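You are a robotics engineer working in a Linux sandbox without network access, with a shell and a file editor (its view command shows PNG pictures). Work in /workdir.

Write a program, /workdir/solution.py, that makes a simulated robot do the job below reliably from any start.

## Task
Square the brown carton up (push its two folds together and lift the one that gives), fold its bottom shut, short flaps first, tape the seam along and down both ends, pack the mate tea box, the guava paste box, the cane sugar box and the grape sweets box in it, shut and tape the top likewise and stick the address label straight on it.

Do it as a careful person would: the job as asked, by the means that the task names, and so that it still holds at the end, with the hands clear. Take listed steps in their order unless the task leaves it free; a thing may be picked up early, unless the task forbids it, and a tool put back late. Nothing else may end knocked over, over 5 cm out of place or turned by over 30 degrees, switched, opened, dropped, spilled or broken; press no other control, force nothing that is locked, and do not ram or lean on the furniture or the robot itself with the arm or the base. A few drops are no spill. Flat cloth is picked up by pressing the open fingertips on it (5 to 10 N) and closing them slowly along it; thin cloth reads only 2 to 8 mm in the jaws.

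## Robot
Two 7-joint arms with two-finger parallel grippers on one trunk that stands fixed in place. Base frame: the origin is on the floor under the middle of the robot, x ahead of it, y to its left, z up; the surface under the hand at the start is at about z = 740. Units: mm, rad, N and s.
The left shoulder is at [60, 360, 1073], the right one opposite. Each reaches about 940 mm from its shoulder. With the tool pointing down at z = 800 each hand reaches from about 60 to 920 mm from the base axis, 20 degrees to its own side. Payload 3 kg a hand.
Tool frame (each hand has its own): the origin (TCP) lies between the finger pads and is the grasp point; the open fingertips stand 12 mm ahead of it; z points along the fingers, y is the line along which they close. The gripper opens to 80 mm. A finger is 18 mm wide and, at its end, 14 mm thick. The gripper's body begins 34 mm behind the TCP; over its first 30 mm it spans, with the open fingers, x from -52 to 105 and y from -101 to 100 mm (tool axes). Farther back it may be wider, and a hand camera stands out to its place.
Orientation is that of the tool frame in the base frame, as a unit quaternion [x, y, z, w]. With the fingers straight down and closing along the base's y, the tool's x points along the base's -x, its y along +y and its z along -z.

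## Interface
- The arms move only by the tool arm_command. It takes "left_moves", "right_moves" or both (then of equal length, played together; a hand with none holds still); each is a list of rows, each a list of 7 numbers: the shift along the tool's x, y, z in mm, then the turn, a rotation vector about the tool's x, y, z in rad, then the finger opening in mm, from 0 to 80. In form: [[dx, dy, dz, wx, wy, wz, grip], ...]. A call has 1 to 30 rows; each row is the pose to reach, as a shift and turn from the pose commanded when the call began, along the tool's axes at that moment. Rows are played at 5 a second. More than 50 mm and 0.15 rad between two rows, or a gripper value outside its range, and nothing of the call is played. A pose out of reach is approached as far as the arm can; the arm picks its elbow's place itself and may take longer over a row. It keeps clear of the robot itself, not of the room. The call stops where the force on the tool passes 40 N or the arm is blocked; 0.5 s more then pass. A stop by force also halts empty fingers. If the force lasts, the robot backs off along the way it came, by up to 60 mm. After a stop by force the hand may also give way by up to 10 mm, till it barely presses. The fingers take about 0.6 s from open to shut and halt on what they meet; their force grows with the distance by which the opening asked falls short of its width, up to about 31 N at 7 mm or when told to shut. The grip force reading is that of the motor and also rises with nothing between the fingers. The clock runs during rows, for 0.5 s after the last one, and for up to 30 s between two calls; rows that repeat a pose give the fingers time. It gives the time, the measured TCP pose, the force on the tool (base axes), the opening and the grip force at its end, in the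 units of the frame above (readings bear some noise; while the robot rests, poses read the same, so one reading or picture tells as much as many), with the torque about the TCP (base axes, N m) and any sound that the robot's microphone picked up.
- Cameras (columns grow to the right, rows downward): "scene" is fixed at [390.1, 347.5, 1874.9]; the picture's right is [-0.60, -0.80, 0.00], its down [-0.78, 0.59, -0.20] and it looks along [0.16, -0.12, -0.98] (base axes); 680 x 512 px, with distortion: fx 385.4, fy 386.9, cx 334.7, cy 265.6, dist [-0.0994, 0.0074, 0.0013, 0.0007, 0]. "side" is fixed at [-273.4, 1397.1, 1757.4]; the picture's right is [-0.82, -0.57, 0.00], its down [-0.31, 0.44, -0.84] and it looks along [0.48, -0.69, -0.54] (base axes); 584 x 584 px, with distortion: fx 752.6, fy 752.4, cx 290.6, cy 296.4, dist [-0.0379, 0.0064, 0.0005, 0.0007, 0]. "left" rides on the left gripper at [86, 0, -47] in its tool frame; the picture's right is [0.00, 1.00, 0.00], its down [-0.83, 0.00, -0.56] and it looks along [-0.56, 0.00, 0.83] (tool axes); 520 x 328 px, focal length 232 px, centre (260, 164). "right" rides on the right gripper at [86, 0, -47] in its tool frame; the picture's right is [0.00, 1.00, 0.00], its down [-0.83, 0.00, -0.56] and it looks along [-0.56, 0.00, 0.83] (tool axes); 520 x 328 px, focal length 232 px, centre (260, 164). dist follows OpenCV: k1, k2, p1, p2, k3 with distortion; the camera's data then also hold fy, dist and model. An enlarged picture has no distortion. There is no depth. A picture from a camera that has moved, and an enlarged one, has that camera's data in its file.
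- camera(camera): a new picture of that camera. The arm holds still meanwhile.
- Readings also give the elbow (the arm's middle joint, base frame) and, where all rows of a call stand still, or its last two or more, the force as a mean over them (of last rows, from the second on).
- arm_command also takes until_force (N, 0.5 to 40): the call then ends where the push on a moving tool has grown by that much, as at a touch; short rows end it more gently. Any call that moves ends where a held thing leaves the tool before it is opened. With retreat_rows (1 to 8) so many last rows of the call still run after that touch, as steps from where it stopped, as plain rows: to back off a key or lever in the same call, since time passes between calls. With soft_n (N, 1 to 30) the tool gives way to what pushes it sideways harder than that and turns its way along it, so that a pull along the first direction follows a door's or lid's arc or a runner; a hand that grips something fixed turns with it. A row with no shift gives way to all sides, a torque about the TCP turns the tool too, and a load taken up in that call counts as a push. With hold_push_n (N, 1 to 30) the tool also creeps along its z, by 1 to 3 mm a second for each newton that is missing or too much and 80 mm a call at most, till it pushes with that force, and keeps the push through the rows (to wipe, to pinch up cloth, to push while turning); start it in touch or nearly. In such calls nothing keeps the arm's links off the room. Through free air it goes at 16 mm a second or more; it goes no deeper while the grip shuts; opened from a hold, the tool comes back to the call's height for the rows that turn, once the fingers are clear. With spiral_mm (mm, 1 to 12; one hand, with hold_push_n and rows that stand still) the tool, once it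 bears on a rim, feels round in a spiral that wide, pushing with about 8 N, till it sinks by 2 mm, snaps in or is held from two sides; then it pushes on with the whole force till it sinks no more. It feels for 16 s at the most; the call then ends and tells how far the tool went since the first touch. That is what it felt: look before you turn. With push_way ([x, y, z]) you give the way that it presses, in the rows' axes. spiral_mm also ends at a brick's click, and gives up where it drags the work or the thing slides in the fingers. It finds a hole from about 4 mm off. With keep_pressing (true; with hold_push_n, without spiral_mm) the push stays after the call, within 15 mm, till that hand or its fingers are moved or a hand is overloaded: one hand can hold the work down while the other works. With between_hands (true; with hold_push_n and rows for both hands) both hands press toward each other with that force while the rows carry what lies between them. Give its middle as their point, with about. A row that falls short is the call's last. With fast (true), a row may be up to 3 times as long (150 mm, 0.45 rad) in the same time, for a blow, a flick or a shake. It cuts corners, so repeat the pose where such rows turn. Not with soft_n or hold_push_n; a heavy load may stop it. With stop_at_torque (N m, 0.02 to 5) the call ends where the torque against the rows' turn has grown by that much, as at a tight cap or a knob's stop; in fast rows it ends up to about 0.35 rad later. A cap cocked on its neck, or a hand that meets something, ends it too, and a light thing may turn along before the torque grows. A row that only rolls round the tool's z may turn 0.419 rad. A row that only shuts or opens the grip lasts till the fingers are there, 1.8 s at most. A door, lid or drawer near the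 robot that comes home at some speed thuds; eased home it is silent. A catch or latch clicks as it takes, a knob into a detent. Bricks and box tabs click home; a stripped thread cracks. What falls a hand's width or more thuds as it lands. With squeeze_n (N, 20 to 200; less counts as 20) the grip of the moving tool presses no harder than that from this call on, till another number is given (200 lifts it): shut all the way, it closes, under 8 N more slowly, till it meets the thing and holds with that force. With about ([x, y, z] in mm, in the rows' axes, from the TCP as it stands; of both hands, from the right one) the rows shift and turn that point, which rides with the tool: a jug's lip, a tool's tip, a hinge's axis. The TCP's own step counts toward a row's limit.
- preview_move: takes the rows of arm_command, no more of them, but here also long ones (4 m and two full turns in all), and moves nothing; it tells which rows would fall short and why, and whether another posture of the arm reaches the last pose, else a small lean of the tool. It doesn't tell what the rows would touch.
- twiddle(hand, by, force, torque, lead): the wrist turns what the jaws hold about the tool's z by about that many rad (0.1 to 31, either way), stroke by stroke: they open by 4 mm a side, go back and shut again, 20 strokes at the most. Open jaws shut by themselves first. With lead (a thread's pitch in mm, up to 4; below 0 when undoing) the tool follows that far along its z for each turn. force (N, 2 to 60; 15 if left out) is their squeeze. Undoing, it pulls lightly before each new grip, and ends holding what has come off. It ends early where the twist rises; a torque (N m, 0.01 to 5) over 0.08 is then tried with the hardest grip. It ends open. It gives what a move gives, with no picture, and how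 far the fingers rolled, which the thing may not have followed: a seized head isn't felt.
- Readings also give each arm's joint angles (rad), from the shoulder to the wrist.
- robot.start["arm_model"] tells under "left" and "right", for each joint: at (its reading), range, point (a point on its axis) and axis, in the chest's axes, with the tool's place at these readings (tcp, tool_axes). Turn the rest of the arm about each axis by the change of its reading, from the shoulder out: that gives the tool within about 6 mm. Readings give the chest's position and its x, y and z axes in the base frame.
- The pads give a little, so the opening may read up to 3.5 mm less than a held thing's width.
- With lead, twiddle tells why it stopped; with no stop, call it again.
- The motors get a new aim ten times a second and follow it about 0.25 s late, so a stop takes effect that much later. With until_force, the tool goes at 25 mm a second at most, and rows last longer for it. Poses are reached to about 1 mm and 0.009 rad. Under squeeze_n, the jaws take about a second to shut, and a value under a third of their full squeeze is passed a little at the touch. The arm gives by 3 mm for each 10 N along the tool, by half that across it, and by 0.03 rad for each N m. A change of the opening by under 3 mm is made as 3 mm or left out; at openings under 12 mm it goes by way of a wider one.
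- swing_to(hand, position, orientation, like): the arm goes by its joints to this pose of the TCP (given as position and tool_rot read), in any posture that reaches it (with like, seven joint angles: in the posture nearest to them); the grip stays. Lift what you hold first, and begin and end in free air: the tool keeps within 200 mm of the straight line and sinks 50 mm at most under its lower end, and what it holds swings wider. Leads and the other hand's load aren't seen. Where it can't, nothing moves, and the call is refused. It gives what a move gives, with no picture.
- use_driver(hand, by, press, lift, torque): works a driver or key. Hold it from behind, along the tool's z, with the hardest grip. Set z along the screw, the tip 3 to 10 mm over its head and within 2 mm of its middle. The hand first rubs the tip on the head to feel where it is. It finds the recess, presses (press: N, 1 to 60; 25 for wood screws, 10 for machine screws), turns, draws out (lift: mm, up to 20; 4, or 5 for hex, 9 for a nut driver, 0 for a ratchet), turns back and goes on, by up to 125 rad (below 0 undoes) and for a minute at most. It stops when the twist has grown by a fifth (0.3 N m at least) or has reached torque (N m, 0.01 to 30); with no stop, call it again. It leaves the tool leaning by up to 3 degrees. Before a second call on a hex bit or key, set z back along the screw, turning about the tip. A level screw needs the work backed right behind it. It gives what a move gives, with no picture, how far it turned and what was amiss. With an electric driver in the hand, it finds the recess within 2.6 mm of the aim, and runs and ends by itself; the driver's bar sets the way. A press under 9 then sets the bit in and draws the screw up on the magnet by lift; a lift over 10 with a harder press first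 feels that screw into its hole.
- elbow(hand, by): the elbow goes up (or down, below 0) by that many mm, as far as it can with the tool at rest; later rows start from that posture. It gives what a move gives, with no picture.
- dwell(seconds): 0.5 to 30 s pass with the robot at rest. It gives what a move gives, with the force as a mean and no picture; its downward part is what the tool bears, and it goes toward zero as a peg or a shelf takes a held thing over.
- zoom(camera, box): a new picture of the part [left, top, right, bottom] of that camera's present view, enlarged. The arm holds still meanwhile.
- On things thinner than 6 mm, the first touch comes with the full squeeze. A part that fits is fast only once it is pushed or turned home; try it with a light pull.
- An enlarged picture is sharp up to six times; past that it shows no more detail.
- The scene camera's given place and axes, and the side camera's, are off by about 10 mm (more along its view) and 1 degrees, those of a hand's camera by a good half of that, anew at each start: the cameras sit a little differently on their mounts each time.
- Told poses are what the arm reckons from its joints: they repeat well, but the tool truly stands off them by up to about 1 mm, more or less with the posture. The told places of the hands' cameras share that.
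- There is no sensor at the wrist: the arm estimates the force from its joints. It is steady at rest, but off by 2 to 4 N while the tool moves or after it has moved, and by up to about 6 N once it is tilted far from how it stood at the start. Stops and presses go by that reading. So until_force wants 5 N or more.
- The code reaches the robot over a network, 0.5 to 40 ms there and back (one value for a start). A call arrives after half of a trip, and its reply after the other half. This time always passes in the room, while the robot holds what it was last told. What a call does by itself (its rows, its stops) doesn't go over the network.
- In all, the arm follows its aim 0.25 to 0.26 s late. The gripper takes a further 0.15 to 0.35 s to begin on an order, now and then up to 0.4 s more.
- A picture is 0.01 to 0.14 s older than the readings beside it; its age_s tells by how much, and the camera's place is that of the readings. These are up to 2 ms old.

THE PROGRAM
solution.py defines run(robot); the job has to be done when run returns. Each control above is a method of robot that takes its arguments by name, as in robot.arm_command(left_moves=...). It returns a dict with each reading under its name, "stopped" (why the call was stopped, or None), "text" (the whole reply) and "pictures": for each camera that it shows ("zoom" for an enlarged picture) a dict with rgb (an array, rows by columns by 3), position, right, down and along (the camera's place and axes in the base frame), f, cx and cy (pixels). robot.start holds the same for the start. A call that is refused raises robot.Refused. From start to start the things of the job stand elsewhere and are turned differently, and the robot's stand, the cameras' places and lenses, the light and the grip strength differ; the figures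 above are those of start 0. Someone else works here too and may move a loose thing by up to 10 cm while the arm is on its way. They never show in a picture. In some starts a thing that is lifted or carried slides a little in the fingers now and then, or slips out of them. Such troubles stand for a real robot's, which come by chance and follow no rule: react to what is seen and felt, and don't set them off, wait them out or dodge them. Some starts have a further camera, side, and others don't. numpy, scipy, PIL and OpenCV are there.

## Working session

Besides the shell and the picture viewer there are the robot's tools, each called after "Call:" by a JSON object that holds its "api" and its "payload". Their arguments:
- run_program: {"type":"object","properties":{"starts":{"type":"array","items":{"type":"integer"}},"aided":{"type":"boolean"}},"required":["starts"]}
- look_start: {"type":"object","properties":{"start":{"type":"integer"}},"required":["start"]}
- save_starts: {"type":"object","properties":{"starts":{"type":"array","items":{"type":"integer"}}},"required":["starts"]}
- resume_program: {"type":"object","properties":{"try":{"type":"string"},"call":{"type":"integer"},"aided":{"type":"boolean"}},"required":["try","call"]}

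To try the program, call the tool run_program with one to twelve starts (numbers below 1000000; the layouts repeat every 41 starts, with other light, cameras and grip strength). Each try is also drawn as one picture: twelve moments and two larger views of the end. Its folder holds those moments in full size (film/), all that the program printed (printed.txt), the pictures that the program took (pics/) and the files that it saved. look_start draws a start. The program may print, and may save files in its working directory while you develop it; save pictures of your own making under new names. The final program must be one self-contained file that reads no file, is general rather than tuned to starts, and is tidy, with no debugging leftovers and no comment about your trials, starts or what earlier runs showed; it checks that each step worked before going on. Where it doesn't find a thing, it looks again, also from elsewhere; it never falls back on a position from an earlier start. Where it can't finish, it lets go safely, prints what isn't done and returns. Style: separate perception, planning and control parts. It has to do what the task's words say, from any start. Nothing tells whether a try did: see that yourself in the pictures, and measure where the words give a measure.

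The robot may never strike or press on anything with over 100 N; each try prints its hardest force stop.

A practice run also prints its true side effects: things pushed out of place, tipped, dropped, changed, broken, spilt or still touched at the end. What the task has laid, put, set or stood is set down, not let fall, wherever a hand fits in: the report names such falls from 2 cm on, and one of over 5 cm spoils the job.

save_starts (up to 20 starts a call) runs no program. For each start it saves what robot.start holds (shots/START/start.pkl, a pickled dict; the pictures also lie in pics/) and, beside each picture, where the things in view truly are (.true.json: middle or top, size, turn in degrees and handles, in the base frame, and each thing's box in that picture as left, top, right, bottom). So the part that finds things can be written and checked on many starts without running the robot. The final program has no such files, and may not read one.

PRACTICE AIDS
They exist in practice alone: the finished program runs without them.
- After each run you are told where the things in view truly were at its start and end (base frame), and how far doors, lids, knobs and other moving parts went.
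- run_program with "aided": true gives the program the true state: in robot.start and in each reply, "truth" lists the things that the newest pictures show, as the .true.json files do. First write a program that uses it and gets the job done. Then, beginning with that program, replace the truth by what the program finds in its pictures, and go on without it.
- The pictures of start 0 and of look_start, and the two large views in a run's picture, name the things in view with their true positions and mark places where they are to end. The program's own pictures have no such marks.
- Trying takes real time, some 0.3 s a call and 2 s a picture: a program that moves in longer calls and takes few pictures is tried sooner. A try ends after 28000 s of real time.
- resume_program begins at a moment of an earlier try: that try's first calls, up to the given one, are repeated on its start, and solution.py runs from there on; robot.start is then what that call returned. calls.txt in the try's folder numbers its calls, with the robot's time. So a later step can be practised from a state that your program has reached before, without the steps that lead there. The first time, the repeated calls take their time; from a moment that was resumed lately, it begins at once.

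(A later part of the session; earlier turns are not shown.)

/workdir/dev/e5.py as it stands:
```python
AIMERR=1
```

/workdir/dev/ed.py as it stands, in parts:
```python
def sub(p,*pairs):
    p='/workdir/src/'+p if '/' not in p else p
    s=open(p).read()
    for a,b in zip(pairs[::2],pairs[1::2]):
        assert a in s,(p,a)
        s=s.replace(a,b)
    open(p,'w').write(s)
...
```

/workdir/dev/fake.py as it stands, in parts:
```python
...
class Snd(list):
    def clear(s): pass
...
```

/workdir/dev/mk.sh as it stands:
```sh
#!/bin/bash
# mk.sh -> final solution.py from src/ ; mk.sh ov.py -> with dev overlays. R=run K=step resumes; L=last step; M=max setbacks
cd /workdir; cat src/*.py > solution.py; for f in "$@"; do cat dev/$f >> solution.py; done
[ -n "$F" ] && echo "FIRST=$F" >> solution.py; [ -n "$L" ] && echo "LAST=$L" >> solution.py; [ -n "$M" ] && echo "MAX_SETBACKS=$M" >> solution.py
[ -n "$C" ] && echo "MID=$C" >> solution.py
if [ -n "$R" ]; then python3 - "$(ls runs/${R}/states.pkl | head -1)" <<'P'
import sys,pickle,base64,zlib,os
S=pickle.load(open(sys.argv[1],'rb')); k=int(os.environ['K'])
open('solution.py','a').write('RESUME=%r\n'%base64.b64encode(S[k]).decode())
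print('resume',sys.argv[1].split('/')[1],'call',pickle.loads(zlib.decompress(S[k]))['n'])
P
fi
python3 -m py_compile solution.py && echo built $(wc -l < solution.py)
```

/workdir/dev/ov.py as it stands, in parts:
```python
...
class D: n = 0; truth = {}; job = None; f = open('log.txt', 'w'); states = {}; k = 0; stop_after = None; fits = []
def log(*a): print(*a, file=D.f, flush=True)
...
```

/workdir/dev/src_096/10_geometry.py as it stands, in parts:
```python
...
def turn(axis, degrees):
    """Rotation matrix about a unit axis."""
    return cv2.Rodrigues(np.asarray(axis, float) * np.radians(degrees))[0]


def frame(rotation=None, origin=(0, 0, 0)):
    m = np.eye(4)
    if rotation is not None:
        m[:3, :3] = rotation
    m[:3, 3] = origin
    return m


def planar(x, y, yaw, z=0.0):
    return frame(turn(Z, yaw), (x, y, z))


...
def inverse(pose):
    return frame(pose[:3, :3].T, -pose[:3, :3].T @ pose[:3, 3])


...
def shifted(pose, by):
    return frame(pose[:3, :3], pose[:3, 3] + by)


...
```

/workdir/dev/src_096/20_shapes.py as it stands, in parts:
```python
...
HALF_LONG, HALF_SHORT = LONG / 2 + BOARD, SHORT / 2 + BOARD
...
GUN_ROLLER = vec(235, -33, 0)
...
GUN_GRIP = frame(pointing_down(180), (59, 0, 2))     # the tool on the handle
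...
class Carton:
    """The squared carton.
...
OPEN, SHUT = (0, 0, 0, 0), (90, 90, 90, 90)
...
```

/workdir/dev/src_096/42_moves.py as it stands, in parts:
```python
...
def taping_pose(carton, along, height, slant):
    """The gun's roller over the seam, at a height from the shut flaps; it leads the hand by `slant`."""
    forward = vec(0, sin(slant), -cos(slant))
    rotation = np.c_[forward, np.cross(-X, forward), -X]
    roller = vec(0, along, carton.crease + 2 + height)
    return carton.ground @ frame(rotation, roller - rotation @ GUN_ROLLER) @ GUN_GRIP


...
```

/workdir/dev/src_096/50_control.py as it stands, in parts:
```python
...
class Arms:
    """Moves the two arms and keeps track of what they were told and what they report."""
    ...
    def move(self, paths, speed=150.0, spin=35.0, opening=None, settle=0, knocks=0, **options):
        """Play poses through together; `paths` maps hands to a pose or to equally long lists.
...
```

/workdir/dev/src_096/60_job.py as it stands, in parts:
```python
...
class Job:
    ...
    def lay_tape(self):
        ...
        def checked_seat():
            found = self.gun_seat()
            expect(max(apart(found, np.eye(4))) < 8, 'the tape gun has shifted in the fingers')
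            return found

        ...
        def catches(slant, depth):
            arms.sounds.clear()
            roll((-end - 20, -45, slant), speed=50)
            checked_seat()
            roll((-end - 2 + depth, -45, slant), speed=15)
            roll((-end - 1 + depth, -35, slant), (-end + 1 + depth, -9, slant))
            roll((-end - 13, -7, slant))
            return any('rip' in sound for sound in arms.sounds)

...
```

```bash
cd /workdir && cat dev/ov.py | cut -c1-200; grep -n "class Carton" -A42 src/20_shapes.py; sed -n 1,30p src/00_head.py
```

```text
# ---------------- dev overlay
import pickle, zlib, base64, sys, time, traceback
from PIL import Image
np.set_printoptions(precision=1, suppress=True, linewidth=250)
class D: n = 0; truth = {}; job = None; f = open('log.txt', 'w'); states = {}; k = 0; stop_after = None; fits = []
def log(*a): print(*a, file=D.f, flush=True)
def tstate():
    t = D.truth; c = t.get('brown carton')
    if not c: return ''
    fl = ' '.join('%s=%.0f' % (k.split()[2][0] + k.split()[3][0], v['now']) for k, v in sorted(t.items()) if 'flap' in k and abs(v.get('now', 0)) > 3)
    w = t.get('brown carton left wall', {}).get('now', -1)
    return 'C%s y%.0f t%.0f w%.0f %s' % (np.round(c['centre']).astype(int), c['yaw'], c.get('tilt', 0), w, fl)
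_call = Arms.call
def call(s, control, **a):
    try: r = _call(s, control, **a)
    except s.robot.Refused as e:
        log('#%d REFUSED %s %s' % (D.n, control, e)); raise
    D.n += 1
    tr = r.get('truth')
    if tr is not None:
        if isinstance(tr, dict): tr = tr.get('things', [])
        new = {o['name']: o for o in tr}
        for k, o in new.items():
            old = D.truth.get(k)
            if old and not k.startswith('brown') and 'centre' in o and np.linalg.norm(np.subtract(o['centre'], old['centre'])) > 3 and min(np.linalg.norm(s.pose(h)[:3, 3] - o['centre']) for h in HANDS
                log('   MOVED', k, old['centre'], o['centre'], o['yaw'])
        D.truth.update(new)
    fr = [f.name for f in traceback.extract_stack()[:-1] if f.name not in ('call', 'mv', '<lambda>', '<listcomp>', 'move', 'run', 'picture', '<module>', 'wrapped', 'work', 'go', '_run_code', 'attempt'
    if control == 'preview_move':
        if 'fall short' in r['text']: log('#%d preview' % D.n, r['text'][:260].replace(chr(10), ' '))
        return r
    if control in ('camera', 'zoom'): log('#%d cam %s' % (D.n, a['camera'])); return r
    hs = [h for h in HANDS if h + '_moves' in a or a.get('hand') == h] or HANDS
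    ex = [l for l in r['text'].splitlines() if l.startswith('heard') or 'out of reach' in l or 'fell short' in l]
    g = D.truth.get('red tape gun')
    if g and tr is not None and 'red tape gun' in new and s.opening['right'] == 0 and 15 < s.width('right') < 30:
        a_, b_ = carry(inverse(s.pose('right')), [g['handles'][0], g['centre']]); d_ = b_ - a_; dr = np.arctan2(d_[2], -d_[0])
        ex.insert(0, 'GUN droop %.0f dx %.0f dz %.0f f%.0f' % (np.degrees(dr), 59 - a_[0] * np.cos(dr) + a_[2] * np.sin(dr), a_[2] * np.cos(dr) + a_[0] * np.sin(dr) - 2, r['right_grip_force']))
    if 'grip_gently' in fr: ex.append('f%.1f' % r['left_grip_force'])
    log('#%d %.0fs %s%s' % (D.n, r['clock'], '/'.join(fr), '' if control == 'arm_command' else ' ' + control), *['%s%s F%s w%.0f%s' % (h[0].upper(), s.pose(h)[:3, 3].round().astype(int), s.force(h), s
    return r
Arms.call = call
_mv = Arms.move
def mv(s, paths, *a, **k):
    r = _mv(s, paths, *a, **k)
    if globals().get('AIMERR') and 'right' in paths: log('      off', s.pose('right')[:3, 3] - s.aim['right'][:3, 3], np.degrees(rotation_vector(s.pose('right')[:3, :3] @ s.aim['right'][:3, :3].T)))
    return r
Arms.move = mv
_ra = Arms.resume_aim
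def resume_aim(s, *hands):
    for h in hands:
        d, a = apart(s.aim[h], s.pose(h))
        if d > 1.8 or a > .8: log('   sync', h, s.pose(h)[:3, 3] - s.aim[h][:3, 3], '%.1f' % a)
    _ra(s, *hands)
Arms.resume_aim = resume_aim
def true_carton():
    t = D.truth; c = t.get('brown carton')
    return c
def sheet(views, shape, name):
    ims = []
    for v in views[-4:]:
        im = v.rgb.astype(np.uint8).copy()
        if shape is not None:
            m = v.silhouette(shape); im[(m - cv2.erode(m, np.ones((3, 3), np.uint8))) > 0] = (255, 255, 0)
        ims.append(im)
    Image.fromarray(np.hstack(ims)).save('v%03d_%s.jpg' % (D.n, name), quality=88)
_fit_carton = fit_carton
def fit_carton(views, guess, reaches=(14, 10, 6, 4, 3, 2)):
    c, f = _fit_carton(views, guess, reaches)
    front = min((carry(c.frame, (sx * (SHORT / 2 * cos(c.skew) + BOARD / 2), sx * SHORT / 2 * sin(c.skew), 0)) for sx in (1, -1)), key=lambda p: np.linalg.norm(p - D.truth['brown carton']['centre'])) 
    err = '' if 'brown carton' not in D.truth else 'err%s %.1f' % (front - D.truth['brown carton']['centre'], wrap(yaw_of(c.ground) - D.truth['brown carton']['yaw'] - 90, 180))
    log('   carton', place_of(c.ground), 'skew %.1f' % c.skew, np.array(c.flaps), 'sup %.2f' % f.support, 'moved', f.values[:3], err, '|', tstate())
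    sheet(views, c.shape(), 'carton'); D.fits.append((D.n, guess, [(v.rgb.astype(np.uint8), v.told, v.focal, v.centre, v.clear > .5, v.lens) for v in views] if len(views) < 5 else None, dict(D.truth))
    return c, f
_locate = locate
def locate(views, colour, shape, z, guess, *a, **k):
    pose, f = _locate(views, colour, shape, z, guess, *a, **k); err = ''
    if D.truth:
        key = lambda o: o['handles'][0] if o['name'] == 'red tape gun' else o['centre']
        o = min((o for o in D.truth.values() if 'centre' in o and not o['name'].startswith('brown')), key=lambda o: np.linalg.norm(pose[:2, 3] - key(o)[:2]))
        err = '%s err%s %.1f' % (o['name'], pose[:2, 3] - key(o)[:2], wrap(yaw_of(pose) - o['yaw'], 90))
    log('   locate', colour, f.values, 'score %.2f' % (guess[3] if len(guess) > 3 else 0), 'sup %.2f' % f.support, err)
    if len(views) < 5: sheet(views, placed(pose, shape), colour)
    return pose, f
def logged(name, show=lambda r: r):
    f = globals()[name]
    def g(*a, **k):
        r = f(*a, **k); log('   %s ->' % name, show(r)); return r
    globals()[name] = g
logged('find_box_inside', lambda r: r if r is None else r[:3, 3]); logged('is_taped'); logged('find_label_on', lambda r: r if r is None else place_of(r))
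_fgs = find_gun_seat
def find_gun_seat(view, tool):
    r = _fgs(view, tool); log('   seat', r[:3, 3], np.degrees(rotation_vector(r[:3, :3]))[1].round(1)); sheet([view], placed(tool @ inverse(GUN_GRIP @ r), gun_red_shape()[:1]), 'seat'); return r
logged('plan_box_push', lambda p: (p[2][:3, 3], p[-2][:3, 3], p[2][:3, 2]))
logged('find_box', lambda r: r if r is None else (r[:3, 3], r[2, :3]))
_shows_inside = shows_inside
def shows_inside(views, name, carton):
    inside = inside_points(carton)
    log('   inside', name, {c: '%.3f' % share_of(views, c, inside) for c, _ in BOXES.values()}, [(k[:4], np.round(carry(inverse(carton.ground), D.truth[k]['centre'])).astype(int).tolist(), round(wrap(
    D.fits.append((-D.n, carton, [(v.rgb.astype(np.uint8), v.told, v.focal, v.centre, v.clear > .5, v.lens) for v in views], dict(D.truth)))
    o = D.truth[name]; log('   shows', _shows_inside(views, name, carton)); return bool(np.all(np.abs(carry(inverse(carton.ground), o['centre'])[:2]) < (75, 110))) if globals().get('CHEAT') else _show
_ga = Job.gun_angle
def ga(s, kind, f):
    r = _ga(s, kind, f); log('   angle', kind, '%.0f' % r, 'of', gun_angles(kind, s.arms.strength('right'))); return r
Job.gun_angle = ga
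_steps = Job.steps
def snapshot(job, index):
    own = {k: v for k, v in vars(job).items() if k not in ('arms', 'mover', 'room', 'eyes', 'outcomes')}
    c = job.carton
    S = dict(own=own, room=vars(job.room), lenses={h: (l.error, l.cast) for h, l in job.eyes.lenses.items()}, carton=c and vars(c), aim=job.arms.aim, opening=job.arms.opening, height=job.mover.height,
    D.states[index] = zlib.compress(pickle.dumps(S)); pickle.dump(D.states, open('states.pkl', 'wb'))
def steps(job):
    D.job = job; out = []; first = 0
    if 'RESUME' in globals():
        S = D.S; first = globals().get('FIRST', S['index']); vars(job).update({k: v for k, v in S['own'].items() if k != 'doubts'}); vars(job.room).update(S['room'])
        for h, (e, c) in S['lenses'].items(): job.eyes.lenses[h].error, job.eyes.lenses[h].cast = e, c
        job.eyes.carton = S['carton'] and Carton(**S['carton']); job.mover.height, D.n, D.truth = S['height'], S['n'], S['truth']
        if 'MID' in globals(): D.n = MID; job.lifted |= set(list(BOXES)[:max(first - 8, 0)]); job.take_stock()
        else:
            job.arms.aim, job.arms.opening = S['aim'], S['opening']
            if first in (4, 14, 16): job.eyes.views = job.eyes.look('left')
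    def wrap_step(i, name, step):
        def wrapped():
            if i not in D.states: snapshot(job, i)
            log('== %d %s (after call %d)' % (i, name, D.n))
            try: return step()
            except Setback as e:
                log('   SETBACK', e); D.k += 1
                if D.k >= globals().get('MAX_SETBACKS', 99): print('%s: %s' % (name, e)); raise Quit()
                raise
        return wrapped
    return [(name, wrap_step(i, name, step)) for i, (name, step) in enumerate(_steps(job))][first:globals().get('LAST', 98) + 1]
Job.steps = steps
class Quit(BaseException): pass
_run = run
def run(robot):
    if 'RESUME' in globals():
        D.S = pickle.loads(zlib.decompress(base64.b64decode(RESUME))); robot.start.update(D.S['model'])
    D.model = {k: robot.start[k] for k in ('arm_model', 'chest axes', 'chest position')}
    tr = robot.start.get('truth')
    if tr: D.truth.update({o['name']: o for o in (tr.get('things') if isinstance(tr, dict) else tr)})
    try: _run(robot)
    except Quit: pass
    finally:
        open('fits.pkl', 'wb').write(zlib.compress(pickle.dumps([(n, vars(g), vs and [(cv2.imencode('.png', v[0])[1], *v[1:5], vars(v[5])) for v in vs], t) for n, g, vs, t in D.fits]), 1))
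        log('END', D.n, tstate())
117:class Carton:
118-    """The squared carton.
119-
120-    Its frame lies in its middle, with y along the long walls and z toward the end being worked on.
121-    Flaps are listed for the sides +x, -x, +y and -y: 0 is in line with the wall, 90 is shut.
122-    """
123-    frame: np.ndarray
124-    skew: float = 0.0
125-    flaps: tuple = (0, 0, 0, 0)
126-    other_flaps: tuple = (0, 0, 0, 0)
127-
128-    def shape(self):
129-        slant = vec(cos(self.skew), sin(self.skew), 0)
130-        sides = [(SHORT / 2 * slant, Y, LONG, DEPTH / 2), (-SHORT / 2 * slant, -Y, LONG, DEPTH / 2),
131-                 (LONG / 2 * Y, -slant, SHORT, DEPTH / 2 - STEP), (-LONG / 2 * Y, slant, SHORT, DEPTH / 2 - STEP)]
132-        prisms = []
133-        for (middle, along, length, reach), flap, other in zip(sides, self.flaps, self.other_flaps):
134-            wall = frame(np.c_[np.cross(along, Z), along, Z], middle)
135-            prisms.append(carry(wall, span((0, BOARD), (-length / 2, length / 2), (-reach, reach))))
136-            for end, angle in ((1, flap), (-1, other)):
137-                hinge = wall @ frame(turn(Y, -end * angle), (BOARD / 2, 0, end * reach))
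138-                prisms.append(carry(hinge, block((BOARD, length - 4, FLAP), (0, 0, end * FLAP / 2))))
139-        return placed(self.frame, prisms)
140-
141-    def bulk(self):
142-        """For a standing carton with its long flaps spread: the room that it takes up, seen from above."""
143-        far, near = (HALF_SHORT + FLAP * sin(np.clip(-flap, 0, 90)) for flap in self.flaps[:2])
144-        edge = self.crease + FLAP * cos(np.clip(-max(self.flaps[:2]), 0, 90))
145-        body = span((-HALF_SHORT, HALF_SHORT), (-HALF_LONG, HALF_LONG), (TABLE, self.crease + FLAP))
146-        return placed(self.ground, [span((-near, far), (-LONG / 2, LONG / 2), (TABLE, edge)), body])
147-
148-    def moved(self, dx, dy, yaw):
149-        pose = frame(turn(Z, yaw) @ self.frame[:3, :3], self.frame[:3, 3] + (dx, dy, 0))
150-        return replace(self, frame=pose)
151-
152-    @property
153-    def standing(self):
154-        return self.frame[2, 2] > 0.7
155-
156-    @property
157-    def ground(self):
158-        """A level frame on the floor under the carton, with y along the long walls."""
159-        return planar(*self.frame[:2, 3], azimuth(self.frame[:3, 1]) - 90)
"""Square a flat carton, tape its bottom, pack four boxes, tape its top and label it.

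The file has five parts: geometry and shapes, perception, planning, control and the job.
Lengths are in mm, angles in degrees unless they are joint angles, forces in N.
A pose or frame is a 4 x 4 matrix in the robot's base frame.
"""
import itertools
import re
from contextlib import contextmanager, suppress
from dataclasses import dataclass, field, replace
from functools import partial

import cv2
import numpy as np
from scipy.optimize import least_squares
from scipy.spatial.transform import Rotation

HANDS = ('left', 'right')
SIDE = {'left': 1, 'right': -1}
TABLE = 740.0


class Setback(Exception):
    """A step did not have the effect that it should have."""


class Shortfall(Setback):
    """An arm could not go all the way."""
```

```bash
cd /workdir && sed -n 1,330p src/60_job.py
```

```text
# ======================================================================== the job

def expect(condition, otherwise):
    if not condition:
        raise Setback(otherwise)


def together(stages):
    """Turn a list of poses for both hands into a path for each hand."""
    return {hand: [stage[hand] for stage in stages] for hand in stages[0]}


def both(opening):
    return dict.fromkeys(HANDS, opening)


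@contextmanager
def on_setback(undo, *arguments):
    """Undo a piece of work that fails, before the failure is passed on."""
    try:
        yield
    except Setback:
        with suppress(Setback):
            undo(*arguments)
        raise


class Lookout:
    """Takes the hands' cameras to where they see things, and keeps what is known about them."""

    def __init__(self, arms, mover, room):
        self.arms, self.mover, self.room = arms, mover, room
        self.lenses = {hand: Lens() for hand in HANDS}
        self.carton = None
        self.views = []          # those in which the carton was last found
        self.doubts = {}

    def finder(self, name):
        if name in BOXES:
            return partial(find_box, name=name, gun=self.room.things['gun'])
        return find_gun if name == 'gun' else find_label

    def look(self, *hands):
        return [View(*self.arms.picture(hand), self.arms.width(hand), self.lenses[hand]) for hand in hands]

    def look_from(self, poses):
        self.mover.travel({hand: [pose] for hand, pose in poses.items()}, dict.fromkeys(poses, 80))
        return self.look(*poses)

    def seek(self, what, finder, place, hands=HANDS):
        """Look at a place until a finder finds its thing, from other sides if need be; returns it and the views."""
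        views = []
        for dx, dy, dz in ((0, 0, 0), (60, -90, 30), (-60, 90, 60)):
            x, y = np.clip(place[0] + dx, 520, 720), np.clip(place[1] + dy, -420, 420)
            views += self.look_from({hand: watching(hand, x, y, self.mover.height + dz) for hand in hands})
            found = finder(views)
            if found is not None:
                return found, views
        raise Setback(f'the {what} is not to be seen')

    def survey(self):
        self.mover.rise(*HANDS)
        views = []
        for poses in zip(*map(survey_poses, HANDS)):
            self.arms.move(dict(zip(HANDS, poses)), 240, 41, both(80), settle=1)
            views += self.look(*HANDS)
        for lens in self.lenses.values():
            learn_colour_cast([view for view in views if view.lens is lens])
        expect(learn_mounts(views, list(self.lenses.values())) > 60, 'the views share too little to check the cameras')
        self.carton = find_flat_carton(views) or self.seek('carton', find_flat_carton, (620, 0))[0]
        for name in ('gun', 'label', *BOXES):
            pose, hand = self.finder(name)(views), 'left' if name in BOXES else 'right'
            if pose is None:
                pose, _ = self.seek(name, self.finder(name), (640, 280 * SIDE[hand]), [hand])
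            self.room.things[name] = pose
        self.room.top, self.room.relief = map_table(views, self.room.shapes() + self.carton.shape(), Room.CELL)

    def see_carton(self, *guesses, hands=HANDS):
        """Find the carton in one of some states; by default in the one in which it was last seen."""
        guesses = guesses or (self.carton,)
        self.mover.height = max(Mover.CRUISE, *(outline(guess.shape(), 2)[:, 2].max() + 165 for guess in guesses))
        finder = lambda views: find_carton(views, *guesses)
        self.carton, self.views = self.seek('carton', finder, guesses[0].frame[:2, 3], hands)
        return self.carton

    def see_thing(self, name, hand):
        """Find a loose thing; one that lies far from where it was is looked at again from there."""
        for _ in range(2):
            last = self.room.things[name]
            place = outline(placed(last, own_shape(name)), 2).mean(0)[:2] - (20, 90 * SIDE[hand])
            self.room.things[name], _ = self.seek(name, self.finder(name), place, [hand])
            if apart(last, self.room.things[name])[0] < 50:
                break
        return self.room.things[name]

    def see_inside(self):
        x, y = self.carton.frame[:2, 3]
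        view, _ = self.look_from({'left': peering_pose(self.carton, self.mover.height),
                                  'right': watching('right', x, y - 170, self.mover.height)})
        view.adapt(inside_points(self.carton))
        return [view]

    def confirm_carton(self, *hands, tolerance=7):
        carton, found = fit_carton(self.look(*hands), self.carton, (8, 5, 3))
        self._confirm('carton', self.carton.frame, carton.frame, found, tolerance)

    def confirm_thing(self, name, hand, colour, shape):
        self._confirm(name, self.room.things[name], *self._glance(name, hand, colour, shape), 7)

    def still_there(self, name, hand, colour, shape):
        pose, found = self._glance(name, hand, colour, shape)
        return found.support > 0.4 and apart(pose, self.room.things[name])[0] < 15

    def _glance(self, name, hand, colour, shape):
        expected = self.room.things[name]
        return locate(self.look(hand), colour, shape, expected[2, 3], place_of(expected), (20, 14, 8, 5, 3, 3))

    def _confirm(self, name, expected, seen, found, tolerance):
        """Object to a thing that a last close look misses, unless a second search has found it there again."""
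        doubted = self.doubts.pop(name, None)
        if found.support > 0.4 and apart(seen, expected)[0] < tolerance:
            return
        if doubted is None or apart(doubted, expected)[0] > 4:
            self.doubts[name] = expected
            raise Setback(f'the {name} seems to have been moved')


class Job:
    """The steps of the job. Each can be tried again after a setback, and checks what it has done."""

    def __init__(self, robot):
        self.arms, self.room = Arms(robot), Room()
        self.mover = Mover(self.arms, self.room)
        self.eyes = Lookout(self.arms, self.mover, self.room)
        self.spot = None                 # where the carton stands for the work
        self.outcomes = []               # the states in which the present step may leave the carton
        self.hold = None                 # where and how high the left hand last pressed on the carton
        self.gun_home = None             # while the gun is out: where it belongs
        self.gun_pitch = None            # and how steeply it was lifted
        self.box_home = None             # while a box is in the hand: its name and where it was grasped
        self.failed_grasps = []          # on boxes, for the arm or the fingers meeting something
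        self.lifted = set()              # the boxes that have been in the hand
        self.balked = set()              # and those that have been taken out again for not going down
        self.first_end = -1              # the end of the carton at which the first box lies
        self.stack = CARTON_FLOOR        # the height of what lies in the carton's middle
        self.label_side = None           # while the label is in the hand: the side of that hand's camera

    @property
    def carton(self):
        return self.eyes.carton

    def steps(self):
        def closing(end):
            return [(f'shutting the {end}', self.shut), (f'taping the {end}', self.tape),
                    ('putting the tape gun back', self.tidy_gun)]

        return [('finding the things', self.survey), ('squaring the carton', self.square),
                ('standing the carton on its top', self.stand_up), *closing('bottom'),
                ('laying the carton down', self.tip_over), ('standing the carton on its bottom', self.stand_up),
                ('opening the top', self.spread),
                *[(f'packing the {name}', partial(self.pack, name)) for name in BOXES],
                *closing('top'), ('sticking the label on', self.label)]

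    def attempt(self, name, step):
        """Try a step till it works; returns whether it has."""
        self.outcomes = []
        for tries in range(8):
            try:
                if tries:
                    self.take_stock()
                step()
                return True
            except Setback as setback:
                print(f'{name}: {setback}')
                self.stand_back()
        return False

    def stand_back(self):
        for hand in ['left'] if self.holds_gun() else HANDS:
            with suppress(Setback):
                self.arms.work({hand: raised(self.arms.aim[hand], 40)})
                self.mover.rise(hand)

    def free_hands(self):
        return ['left'] if self.label_side else HANDS

    def empty_hands(self):
        self.put_gun_back()
        self.put_box_back()

    def take_stock(self):
        self.empty_hands()
        if self.carton is not None:
            self.eyes.see_carton(self.carton, *self.outcomes, hands=self.free_hands())

    def survey(self):
        self.eyes.survey()
        self.spot = plan_spot(self.room, self.mover.models)

    # ---- the carton

    def square(self):
        if self.carton.skew > -25:
            return
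        plan = plan_squaring(self.eyes.see_carton(), self.room)
        if plan.clearance(self.room) < 0 and self.carton.skew == FLAT:
            self.drag(plan_drag(self.carton, self.room))
            plan = plan_squaring(self.carton, self.room)
        self.mover.travel({hand: plan.path(hand) for hand in HANDS}, both(plan.OPENING))
        self.eyes.confirm_carton(*HANDS)
        self.outcomes = [plan.result(skew) for skew in (-10, -30, -50, -70)]
        with on_setback(self.mover.part):
            self.push_folds(plan)
        expect(self.eyes.see_carton(*self.outcomes, self.carton).skew > -25, 'the carton has not stayed open')

    def push_folds(self, plan):
        arms = self.arms
        arms.move(plan.hover(5), speed=60)
        arms.work(plan.hover(0), speed=6, settle=1)
        rest = arms.force(plan.leading) - arms.force(plan.trailing)

        def correction(wanted):
            line = unit(arms.aim[plan.leading][:3, 3] - arms.aim[plan.trailing][:3, 3])
            return 0.45 * (wanted - (arms.force(plan.leading) - arms.force(plan.trailing) - rest) @ line / 2)

        press = 0.0
        while self.carton.skew == FLAT and correction(31) > 0.7:
            press += min(correction(31), 5.5)
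            expect(press < 24, 'the fingers have missed the folds')
            arms.work(plan.poses(*plan.beginning, press), speed=8, settle=1)
        for *stage, push in plan.stages:
            press += np.clip(correction(push), -6, 2) if push else 0
            arms.work(plan.poses(*stage, press), settle=1)
        arms.wait(5)
        arms.work(together([plan.poses(*stage, press) for stage in plan.RETURN] + plan.leaving(press)))

    def drag(self, shift):
        """Slide the flat carton under the fingertips of one hand."""
        arms, hand = self.arms, 'left' if self.carton.frame[1, 3] > 0 else 'right'
        over = fingertips(pointing_down(90 * SIDE[hand]), (*self.carton.frame[:2, 3], TABLE + 16))
        self.mover.travel({hand: [raised(over, 40), shifted(over, shift)]}, {hand: 80})
        self.eyes.confirm_carton(hand)
        arms.move({hand: over})
        arms.work({hand: at_height(over, TABLE + TIP + 2 * BOARD - 3.5)}, speed=15, settle=1)
        arms.work({hand: shifted(arms.aim[hand], shift)})
        arms.work({hand: raised(arms.aim[hand], 30)})
        self.eyes.see_carton(self.carton.moved(*shift))

    def stands_at_spot(self):
        distance, angle = apart(self.carton.ground, planar(*self.spot))
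        return self.carton.standing and distance < 30 and angle < 8

    def stand_up(self):
        if self.stands_at_spot():
            return
        arms = self.arms
        plan = plan_stand_up(self.carton, self.spot, self.room, self.mover.models)
        hand, ready = plan.hand, backed(plan.grasp, 55)

        def let_go():
            arms.grip({hand: 30}, settle=2)
            arms.work({hand: backed(arms.aim[hand], 50)}, speed=80)

        self.mover.park(HANDS[hand == 'left'])
        self.mover.travel({hand: [ready, plan.grasp] + plan.path}, {hand: 50})
        self.eyes.confirm_carton(*HANDS, tolerance=12)
        self.outcomes = [plan.goal]
        with on_setback(let_go):
            arms.move({hand: plan.grasp}, speed=50, settle=1)
            arms.grip({hand: 0}, squeeze_n=200)
            with on_setback(lambda: arms.width(hand) > 1 and self.mover.retreat(hand, [plan.grasp] + plan.path)):
                arms.work({hand: plan.path[:-1]}, speed=90, spin=25)
                arms.work({hand: plan.path[-1]}, speed=25, settle=1)
        let_go()
        self.eyes.see_carton(*self.outcomes, self.carton)
        expect(self.stands_at_spot(), 'the carton is not standing in its place')

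    def straighten(self):
        """Slide the standing carton back to its spot, if it has been pushed away from there."""
        distance, angle = apart(self.carton.ground, planar(*self.spot))
        if distance > 45 or angle > 10:
            self.slide_to(self.spot)

    def slide_to(self, place):
        """The hands end square to the end walls, which a skewed carton has at an angle."""
        goal = self.carton.moved(*(place - place_of(self.carton.ground)))
        self.carry_between_hands(sliding_hands, [self.carton.frame, goal.frame @ planar(0, 0, goal.skew)], goal)

    def shut(self):
        self.straighten()
        self.fold_short_flaps()
        self.fold_long_flaps()

    def fold_short_flaps(self):
        arms, carton = self.arms, self.carton
        first = min(*carton.flaps[2:], 0)
        folding = [short_flap_poses(carton, angle) for angle in (first, *range(15, 151, 15))]
        ready = short_flap_poses(carton, first, 25)
        self.mover.travel(together([ready] + folding[::3]), both(0))
        self.eyes.confirm_carton(*HANDS)
        self.outcomes = [replace(carton, skew=0.0, flaps=(*carton.flaps[:2], 88, 88))]
        arms.move(short_flap_poses(carton, first, 4), speed=60)
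        arms.work(together(folding), speed=32)
        arms.wait(10)
        arms.work(together(folding[:5:-1] + [short_flap_poses(carton, 78, 25)]), speed=45)
        self.eyes.see_carton(*self.outcomes)

    def fold_long_flaps(self):
        arms, carton = self.arms, self.carton
        first = min(*carton.flaps[:2], 0) - 1
        angles = [first, *(angle for angle in (-40, -25, -10) if angle > first), 10, 20, 30, 50, 70, 88]
        folding = [long_flap_poses(carton, angle) for angle in angles]
        self.mover.travel(together([long_flap_poses(carton, first, 10)] + folding[::2]), both(80))
        self.eyes.confirm_carton(*HANDS)
        self.outcomes = [replace(carton, flaps=(angle, angle, 90, 90)) for angle in (first / 2, 0)]
        expect(not arms.move(together(folding), until_force=20, speed=35), 'the long flaps jam on the short ones')
        arms.wait(4)
        arms.work(together([long_flap_poses(carton, 60, 4), long_flap_poses(carton, 30, 8)]), speed=60)
        self.eyes.see_carton(replace(carton, flaps=(50, 50, 90, 90)))

    def hold_carton(self, along, lean):
        """Press both long flaps down with the left hand."""
        poses = [holding_pose(self.carton, along, lean, height) for height in (62, 4, -3)]
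        self.mover.travel({'left': poses}, {'left': HOLDING_OPENING})
        self.arms.work({'left': poses[1]})
        self.arms.work({'left': poses[2]}, speed=15, settle=1)
        self.hold = along, lean, self.arms.pose('left')[2, 3]

    def keep_hold(self):
        """A stop of one hand makes the other let up too; then the flaps have to be pressed down anew."""
```

```bash
cd /workdir && cat > dev/x1.py <<'E'

def run(robot):
    arms = Arms(robot); arms.opening['right'] = 0; D.n = 446
    fr = planar(635.5, 18.4, 0.4); fr[2, 3] = 802.3
    carton = Carton(fr, flaps=SHUT); end = HALF_LONG
    def roll(*st, speed=30, dx=0):
        arms.move({'right': [shifted(taping_pose(carton, *s), (dx, 0, 0)) for s in st]}, speed=speed, spin=30, settle=1); log('     ', st, dx)
    roll((-end + 40, 9, 3))
    roll((-end + 10, 9, 0))
    roll((-end + 40, 5, 0))
    roll((-end + 40, 22, 0))
    roll((-end + 40, 9, 0), speed=15)
    roll((-end + 10, 9, 0))
    roll((-end + 10, 22, 0))
    roll((-end + 10, 9, 0), speed=15, dx=2)
    roll((-end + 60, 9, 0), dx=2)
E
dev/mk.sh ov.py x1.py
```

```text
built 2606
```

Call:
{"api": "resume_program", "payload": {"try": "099_start1024", "call": 446, "aided": true}}

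```text
start 1024: the program ran to its end; ended at 697 s after 9 calls; force stops 0; side effects: parcel back top is still touched; parcel front top is still touched; parcel gun is still touched; picture: runs/100_start1024/film.png
truly, at the start (base frame, mm): brown carton middle [725.0, 105.0, 742.0], turned -90.0 degrees; mate tea box middle [672.0, 318.0, 759.0], turned 41.0 degrees; brown carton inside top [670.0, 105.0, 818.0], turned -90.0 degrees; guava paste box middle [687.0, 416.0, 757.0], turned 1.0 degrees; cane sugar box middle [794.0, 282.0, 755.0], turned 112.0 degrees; grape sweets box middle [824.0, 442.0, 756.0], turned -100.0 degrees; address label middle [644.0, -431.0, 815.0], turned -100.0 degrees; brown carton back bottom flap middle [626.0, -45.0, 751.0], turned to 0.0 degrees (shut 90.0, open 0.0); brown carton back wall middle [725.0, -45.0, 751.0], turned to 178.0 degrees (shut 90.0, open 0.0); red tape gun middle [783.0, -218.0, 769.0], turned 5.0 degrees; table football ball middle [709.0, 539.0, 763.0], turned -172.0 degrees; small wooden dish middle [711.0, 544.0, 754.0], turned -86.0 degrees; label feeder middle [669.0, -435.0, 777.0], turned -100.0 degrees; brown carton left bottom flap middle [630.0, 140.0, 748.0], turned to 0.0 degrees (shut 90.0, open 0.0); brown carton back top flap middle [824.0, -45.0, 751.0], turned to 0.0 degrees (shut 90.0, open 0.0); brown carton front bottom flap middle [626.0, 105.0, 742.0], turned to 0.0 degrees (shut 90.0, open 0.0)
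truly, at the end (base frame, mm): brown carton middle [713.0, 21.0, 802.0], turned -90.0 degrees; mate tea box middle [633.0, -55.0, 766.0], turned 180.0 degrees; grape sweets box middle [628.0, 16.0, 825.0], turned 1.0 degrees; address label middle [644.0, -431.0, 815.0], turned -100.0 degrees; brown carton left top flap middle [637.0, 92.0, 855.0], turned to 95.9 degrees (shut 90.0, open 0.0); red tape gun middle [642.0, -83.0, 1012.0], turned 88.0 degrees; brown carton front top flap middle [675.0, 20.0, 863.0], turned to 90.5 degrees (shut 90.0, open 0.0); brown carton back top flap middle [598.0, 15.0, 863.0], turned to 90.6 degrees (shut 90.0, open 0.0); brown carton left wall middle [635.0, 130.0, 802.0], turned to 88.2 degrees (shut 90.0, open 0.0); brown carton back wall middle [559.0, 15.0, 802.0], turned to 91.8 degrees (shut 90.0, open 0.0); brown carton right top flap middle [636.0, -56.0, 855.0], turned to 96.0 degrees (shut 90.0, open 0.0); brown carton right wall middle [637.0, -94.0, 802.0], turned to 88.2 degrees (shut 90.0, open 0.0)
truly, parts that move: brown carton back bottom flap turns from 90 (shut) to 0 (open) degrees: 0 at the start, 0 to 0 on the way, 0 at the end; brown carton back wall turns from 90 (shut) to 0 (open) degrees: 178 at the start, 91.8 to 178 on the way, 91.8 at the end; brown carton left bottom flap turns from 90 (shut) to 0 (open) degrees: 0 at the start, 0 to 89.8 on the way, 89.7 at the end; brown carton back top flap turns from 90 (shut) to 0 (open) degrees: 0 at the start, 0 to 90.6 on the way, 90.6 at the end; brown carton front bottom flap turns from 90 (shut) to 0 (open) degrees: 0 at the start, 0 to 90.1 on the way, 90 at the end; brown carton right top flap turns from 90 (shut) to 0 (open) degrees: 90.1 at the start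, 90.1 to 96 on the way, 96 at the end; brown carton left top flap turns from 90 (shut) to 0 (open) degrees: 93.5 at the start, 93.5 to 96 on the way, 95.9 at the end; brown carton front top flap turns from 90 (shut) to 0 (open) degrees: 47.3 at the start, 47.3 to 90.6 on the way, 90.5 at the end
```

```bash
cd /workdir && cut -c1-240 runs/100_start1024/log.txt
```

```text
#447 683s _run_module_as_main/roll R[ 634  -97 1045] F[0.1 3.8 2.9] w25 q[ 1.4  0.2 -0.9  2.3 -2.4  0.9 -0.2] | C[713  21 802] y-90 t90 w88 bt=90 fb=90 ft=90 lb=90 lt=96 rt=93  GUN droop 4 dx 4 dz 4 f21 heard: snap, rip
      ((-73.6, 9, 3),) 0
#448 685s _run_module_as_main/roll R[ 634 -117 1047] F[-2.4  5.1  2.3] w25 q[ 1.4  0.2 -0.9  2.3 -2.5  0.9 -0.3] | C[713  21 802] y-90 t90 w88 bt=90 fb=90 ft=90 lb=90 lt=96 rt=93  GUN droop 4 dx 4 dz 3 f21 heard: rip
      ((-103.6, 9, 0),) 0
#449 687s _run_module_as_main/roll R[ 634  -89 1045] F[-0.6  2.5  8.9] w26 q[ 1.4  0.2 -0.8  2.3 -2.4  0.9 -0.3] | C[713  21 802] y-90 t90 w88 bt=90 fb=90 ft=90 lb=90 lt=96 rt=93  GUN droop 4 dx 4 dz 3 f21 heard: rip
      ((-73.6, 5, 0),) 0
#450 688s _run_module_as_main/roll R[ 634  -88 1058] F[ 0.   3.9 -1.4] w22 q[ 1.4  0.2 -0.9  2.3 -2.4  0.9 -0.3] | C[713  21 802] y-90 t90 w88 bt=90 fb=90 ft=90 lb=90 lt=96 rt=93  GUN droop 4 dx 5 dz 3 f21 heard: rip
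      ((-73.6, 22, 0),) 0
#451 690s _run_module_as_main/roll R[ 635  -88 1052] F[-0.7  2.7 12.2] w24 q[ 1.4  0.2 -0.9  2.3 -2.4  0.9 -0.3] | C[713  21 802] y-90 t90 w88 bt=91 fb=90 ft=90 lb=90 lt=96 rt=96  GUN droop 2 dx 4 dz 3 f21 heard: rip
      ((-73.6, 9, 0),) 0
#452 691s _run_module_as_main/roll R[ 634 -117 1048] F[1.  6.1 3. ] w25 q[ 1.4  0.2 -0.9  2.3 -2.5  0.9 -0.3] | C[713  21 802] y-90 t90 w88 bt=91 fb=90 ft=90 lb=90 lt=96 rt=96  GUN droop 2 dx 3 dz 3 f21 heard: rip
      ((-103.6, 9, 0),) 0
#453 693s _run_module_as_main/roll R[ 634 -118 1059] F[-0.8  3.3 -4.6] w22 q[ 1.4  0.1 -0.9  2.3 -2.5  0.9 -0.3] | C[713  21 802] y-90 t90 w88 bt=91 fb=90 ft=90 lb=90 lt=96 rt=96  GUN droop 2 dx 5 dz 3 f22 heard: rip
      ((-103.6, 22, 0),) 0
#454 694s _run_module_as_main/roll R[ 638 -119 1051] F[-1.7  2.  11.8] w23 q[ 1.4  0.2 -0.9  2.3 -2.5  0.9 -0.3] | C[713  21 802] y-90 t90 w88 bt=91 fb=90 ft=90 lb=90 lt=96 rt=96  GUN droop 0 dx 3 dz 3 f21 heard: rip
      ((-103.6, 9, 0),) 2
#455 697s _run_module_as_main/roll R[ 637  -69 1051] F[-1.   1.9 10.6] w24 q[ 1.4  0.3 -0.8  2.2 -2.4  0.9 -0.3] | C[713  21 802] y-90 t90 w88 bt=91 fb=90 ft=90 lb=90 lt=96 rt=96  GUN droop -0 dx 3 dz 3 f21 heard: rip
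      ((-53.599999999999994, 9, 0),) 2
```

```bash
cd /workdir && cp -r src dev/src_097 && grep -n "def gun_angles" -B3 -A16 src/42_moves.py src/40_planning.py | cut -c1-170 && python3 - <<'E'
exec(open('dev/ed.py').read())
sub('60_job.py',
"""            arms.sounds.clear()
            roll((-end - 20, -45, slant), speed=50)
            checked_seat()
            roll((-end - 2 + depth, -45, slant), speed=15)
            roll((-end - 1 + depth, -35, slant), (-end + 1 + depth, -9, slant))
            roll((-end - 13, -7, slant))
""",
"""            sag = (slant - 32) / 2          # a steep gun gives way down the wall
            arms.sounds.clear()
            roll((-end - 20, -45 + sag, slant), speed=50)
            checked_seat()
            roll((-end - 2 + depth, -45 + sag, slant), speed=15)
            roll((-end - 1 + depth, -35 + sag, slant), (-end + 1 + depth, -9 + sag, slant))
            roll((-end - 13, -7 + sag / 2, slant))
""")
E
R=098_start1024 K=14 L=14 C=408 M=3 dev/mk.sh ov.py e5.py
```

```text
src/42_moves.py-222-GUN_ANGLES = {'pitch': (50, 30), 'right end': (62, 32), 'left end': (-87, -75)}
src/42_moves.py-223-
src/42_moves.py-224-
src/42_moves.py:225:def gun_angles(kind, strength):
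src/42_moves.py-226-    """The angle that suits a grip of some strength, then easier ones down to that for a strong grip."""
src/42_moves.py-227-    weak, strong = GUN_ANGLES[kind]
src/42_moves.py-228-    wanted = np.interp(strength, (18, 25), (weak, strong))
src/42_moves.py-229-    return np.linspace(wanted, strong, 1 + int(np.ceil(abs(wanted - strong) / 6)))
src/42_moves.py-230-
src/42_moves.py-231-
src/42_moves.py-232-def taping_pose(carton, along, height, slant):
src/42_moves.py-233-    """The gun's roller over the seam, at a height from the shut flaps; it leads the hand by `slant`."""
src/42_moves.py-234-    forward = vec(0, sin(slant), -cos(slant))
src/42_moves.py-235-    rotation = np.c_[forward, np.cross(-X, forward), -X]
src/42_moves.py-236-    roller = vec(0, along, carton.crease + 2 + height)
src/42_moves.py-237-    return carton.ground @ frame(rotation, roller - rotation @ GUN_ROLLER) @ GUN_GRIP
src/42_moves.py-238-
src/42_moves.py-239-
src/42_moves.py-240-def taping_course(carton):
src/42_moves.py-241-    """The main poses of the taping."""
resume 098_start1024 call 408
built 2596
```

Call:
{"api": "resume_program", "payload": {"try": "097_start1024", "call": 408, "aided": true}}

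```text
start 1024: the program ran to its end; ended at 852 s after 135 calls; force stops 0; side effects: none; picture: runs/101_start1024/film.png
truly, at the start (base frame, mm): brown carton middle [725.0, 105.0, 742.0], turned -90.0 degrees; mate tea box middle [672.0, 318.0, 759.0], turned 41.0 degrees; brown carton inside top [670.0, 105.0, 818.0], turned -90.0 degrees; guava paste box middle [687.0, 416.0, 757.0], turned 1.0 degrees; cane sugar box middle [794.0, 282.0, 755.0], turned 112.0 degrees; grape sweets box middle [824.0, 442.0, 756.0], turned -100.0 degrees; address label middle [644.0, -431.0, 815.0], turned -100.0 degrees; brown carton back bottom flap middle [626.0, -45.0, 751.0], turned to 0.0 degrees (shut 90.0, open 0.0); brown carton back wall middle [725.0, -45.0, 751.0], turned to 178.0 degrees (shut 90.0, open 0.0); red tape gun middle [783.0, -218.0, 769.0], turned 5.0 degrees; table football ball middle [709.0, 539.0, 763.0], turned -172.0 degrees; small wooden dish middle [711.0, 544.0, 754.0], turned -86.0 degrees; label feeder middle [669.0, -435.0, 777.0], turned -100.0 degrees; brown carton left bottom flap middle [630.0, 140.0, 748.0], turned to 0.0 degrees (shut 90.0, open 0.0); brown carton back top flap middle [824.0, -45.0, 751.0], turned to 0.0 degrees (shut 90.0, open 0.0); brown carton front bottom flap middle [626.0, 105.0, 742.0], turned to 0.0 degrees (shut 90.0, open 0.0)
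truly, at the end (base frame, mm): brown carton middle [713.0, 20.0, 802.0], turned -90.0 degrees; mate tea box middle [633.0, -56.0, 766.0], turned 180.0 degrees; grape sweets box middle [628.0, 14.0, 825.0], turned 1.0 degrees; address label middle [644.0, -431.0, 815.0], turned -100.0 degrees; label feeder middle [669.0, -435.0, 777.0], turned -100.0 degrees
truly, parts that move: brown carton back bottom flap turns from 90 (shut) to 0 (open) degrees: 0 at the start, 0 to 0 on the way, 0 at the end; brown carton back wall turns from 90 (shut) to 0 (open) degrees: 178 at the start, 91.8 to 178 on the way, 91.8 at the end; brown carton left bottom flap turns from 90 (shut) to 0 (open) degrees: 0 at the start, 0 to 89.8 on the way, 89.7 at the end; brown carton back top flap turns from 90 (shut) to 0 (open) degrees: 0 at the start, 0 to 90.6 on the way, 90.6 at the end; brown carton front bottom flap turns from 90 (shut) to 0 (open) degrees: 0 at the start, 0 to 90.1 on the way, 90 at the end; brown carton right top flap turns from 90 (shut) to 0 (open) degrees: 90.1 at the start, 90 to 97.5 on the way, 96.9 at the end; brown carton left top flap turns from 90 (shut) to 0 (open) degrees: 93.5 at the start, 93.4 to 93.5 on the way, 93.4 at the end; brown carton front top flap turns from 90 (shut) to 0 (open) degrees: 47.3 at the start, 47.3 to 90.4 on the way, 90.4 at the end
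taping the top: the tape does not catch on the carton
Done.
```

```bash
cd /workdir && f(){ sed -E 's/\| C\[([^]]*)\] (y-?[0-9]+) t-?[0-9]+ w[0-9]+/|\1 \2/; s/ q\[[^]]*\]//; s/ bb=90//; s/ fb=90//; s/ lb=90//; s/ rb=90//' | cut -c1-200; }; grep -E "roll|seat|angle|SETBACK|is_taped|elbow" runs/101_start1024/log.txt | f | head -70
```

```text
   is_taped -> False
   angle pitch 42 of [42.3 38.2 34.1 30. ]
   seat [0. 0. 0.] 4.3
   angle right end 51 of [50.9 46.1 41.4 36.7 32. ]
#438 664s catches/roll R[ 635 -272  914] F[-0.2  4.  -4.7] w22 |713  20 802 y-90 bt=90 ft=90 lt=94 rt=90  GUN droop -0 dx 2 dz 3 f21
   seat [0. 0. 0.] 4.2
#440 666s catches/roll R[ 635 -257  915] F[ 0.4 -3.  -4.1] w24 |713  20 802 y-90 bt=90 ft=90 lt=94 rt=90  GUN droop -0 dx 4 dz 3 f21
#441 668s catches/roll R[ 635 -253  950] F[-1.6  0.8 -4.8] w24 |713  20 802 y-90 bt=90 ft=90 lt=94 rt=90  GUN droop 0 dx 5 dz 3 f21
#442 669s catches/roll R[ 635 -265  947] F[-1.5  3.6 -4.2] w23 |713  20 802 y-90 bt=90 ft=90 lt=94 rt=90  GUN droop 0 dx 6 dz 3 f21
#443 671s catches/roll R[ 635 -272  914] F[-1.5  3.3 -4.7] w22 |713  20 802 y-90 bt=90 ft=90 lt=94 rt=90  GUN droop 0 dx 5 dz 3 f21
   seat [0. 0. 0.] 5.3
#445 673s catches/roll R[ 636 -251  914] F[-1.2 -1.7 -4.3] w25 |713  20 802 y-90 bt=90 ft=90 lt=94 rt=90  GUN droop 0 dx 8 dz 3 f21
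#446 675s catches/roll R[ 635 -248  950] F[-0.6  0.4 -4.4] w26 |713  20 802 y-90 bt=90 ft=90 lt=94 rt=90  GUN droop 0 dx 8 dz 3 f21
#447 677s catches/roll R[ 635 -265  947] F[ 0.1  2.9 -5.6] w23 |713  20 802 y-90 bt=90 ft=90 lt=94 rt=90  GUN droop 1 dx 9 dz 3 f21
   SETBACK the tape does not catch on the carton
   seat [0. 0. 0.] 6.1
   is_taped -> False
   angle pitch 41 of [41.4 35.7 30. ]
   seat [0. 0. 0.] 3.3
   angle right end 50 of [50. 44. 38. 32.]
#492 752s catches/roll R[ 635 -272  916] F[ 0.1  3.  -3.7] w22 |713  21 802 y-90 bt=90 ft=90 lt=94 rt=90  GUN droop 0 dx 2 dz 2 f21
   seat [0. 0. 0.] 3.4
#494 755s catches/roll R[ 636 -256  917] F[ 0.6 -3.  -3.9] w23 |713  21 802 y-90 bt=90 ft=90 lt=94 rt=90  GUN droop 1 dx 3 dz 2 f21 heard: rip
#495 757s catches/roll R[ 636 -253  952] F[-0.4 -0.9 -5. ] w24 |713  21 802 y-90 bt=90 ft=90 lt=94 rt=90  GUN droop 0 dx 4 dz 1 f21 heard: rip
#496 758s catches/roll R[ 635 -265  950] F[-0.6  2.8 -3.7] w22 |713  21 802 y-90 bt=90 ft=90 lt=94 rt=90  GUN droop 0 dx 4 dz 2 f21
#497 762s lay_tape/roll R[ 635 -210 1020] F[-1.7  4.3 -4.9] w22 |713  21 802 y-90 bt=90 ft=90 lt=94 rt=90  GUN droop 0 dx 4 dz 2 f21 heard: rip
#498 766s lay_tape/roll R[ 634 -136 1055] F[-0.8  4.9 -5.4] w22 |713  21 802 y-90 bt=90 ft=90 lt=94 rt=90  GUN droop 0 dx 5 dz 2 f21
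#499 767s lay_tape/roll R[ 636 -121 1055] F[-1.3  1.3 13. ] w22 |713  21 802 y-90 bt=91 ft=90 lt=94 rt=97  GUN droop -1 dx 4 dz 2 f21 heard: rip
#500 770s lay_tape/roll R[ 635  -74 1051] F[-0.8  3.2  9.7] w22 |713  21 802 y-90 bt=91 ft=90 lt=94 rt=98  GUN droop -0 dx 4 dz 2 f21 heard: rip
#505 778s lay_tape/raise_elbow elbow R[ 636  -73 1050] F[0.7 3.7 4.3] w23 |713  21 802 y-90 bt=91 ft=90 lt=94 rt=98  GUN droop -0 dx 4 dz 1 f21 right hand out of reach, approached as far as the arm ca
#506 781s lay_tape/roll R[ 635    5 1057] F[-2.   2.4 10. ] w22 |713  21 802 y-90 bt=91 ft=90 lt=94 rt=98  GUN droop -1 dx 3 dz 2 f21 heard: rip
#507 783s lay_tape/roll R[ 634   70 1058] F[-1.9  3.   8.3] w22 |713  21 802 y-90 bt=91 ft=90 lt=94 rt=98  GUN droop -1 dx 3 dz 2 f21 heard: rip
#508 786s lay_tape/roll R[ 634  151 1056] F[-0.2  2.5  7.8] w22 |713  21 802 y-90 bt=91 ft=90 lt=94 rt=98  GUN droop -1 dx 3 dz 2 f21 heard: rip, rip
#509 790s lay_tape/roll R[ 633  244 1011] F[-1.3  3.9 -2.6] w22 |713  21 802 y-90 bt=91 ft=90 lt=94 rt=98  GUN droop -1 dx 3 dz 1 f21
#510 794s lay_tape/roll R[632 309 949] F[-1.   3.1 -4.4] w22 |713  21 802 y-90 bt=91 ft=90 lt=94 rt=98  GUN droop -1 dx 4 dz 2 f21
   angle left end -82 of [-82.  -78.5 -75. ]
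#512 797s lay_tape/roll R[632 318 908] F[-1.4  3.9 -3.8] w22 |713  21 802 y-90 bt=91 ft=90 lt=94 rt=98  GUN droop -1 dx 4 dz 2 f21
   seat [0. 0. 0.] 5.3
#519 808s lay_tape/roll R[630 305 909] F[-1.5  9.2 -3.4] w24 |713  20 802 y-90 bt=91 ft=90 lt=94 rt=98  GUN droop -2 dx 3 dz 2 f21 heard: rip
#520 810s lay_tape/roll R[630 306 876] F[-0.8  8.2 -3.5] w24 |713  20 802 y-90 bt=91 ft=90 lt=93 rt=97  GUN droop -2 dx 3 dz 2 f21 heard: rip, snap, rip
#521 811s lay_tape/roll R[632 316 883] F[-0.1  3.7 -4.4] w24 |713  20 802 y-90 bt=91 ft=90 lt=93 rt=97  GUN droop -2 dx 3 dz 2 f21
#526 824s lay_tape/roll R[ 634   47 1112] F[-2.7  3.4 -5.1] w22 |713  20 802 y-90 bt=91 ft=90 lt=93 rt=97  GUN droop -2 dx 4 dz 2 f21 heard: snap
   seat [0. 0. 0.] 6.3
   is_taped -> True
```

```bash
cd /workdir && cat > dev/x1.py <<'E'

def run(robot):
    arms = Arms(robot); arms.opening['right'] = 0; D.n = 439
    fr = planar(635.5, 18.4, 0.4); fr[2, 3] = 802.3
    carton = Carton(fr, flaps=SHUT); end = HALF_LONG
    def roll(*st, speed=30, dx=0, rx=0, ry=0):
        def pose(s):
            g = taping_pose(carton, *s) @ inverse(GUN_GRIP)
            g = g @ frame(origin=GUN_ROLLER) @ frame(turn(X, rx) @ turn(Y, ry)) @ frame(origin=-GUN_ROLLER)
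            return shifted(g @ GUN_GRIP, (dx, 0, 0))
        arms.move({'right': [pose(s) for s in st]}, speed=speed, spin=30, settle=1)
        g = D.truth['red tape gun']
        log('     ', st, dx, rx, ry, {k: v for k, v in g.items() if k not in ('name', 'box', 'size')})
    for dx, rx, ry in ((0, 0, 0), (-4, 0, 0), (4, 0, 0), (0, 3, 0), (0, -3, 0), (0, 0, 3), (0, 0, -3), (0, 0, 0)):
        roll((-end - 20, -36, 51), dx=dx, rx=rx, ry=ry)
        roll((-end - 2, -36, 51), speed=15, dx=dx, rx=rx, ry=ry)
        roll((-end - 20, -36, 51), dx=dx, rx=rx, ry=ry)
E
dev/mk.sh ov.py x1.py
```

```text
built 2608
```

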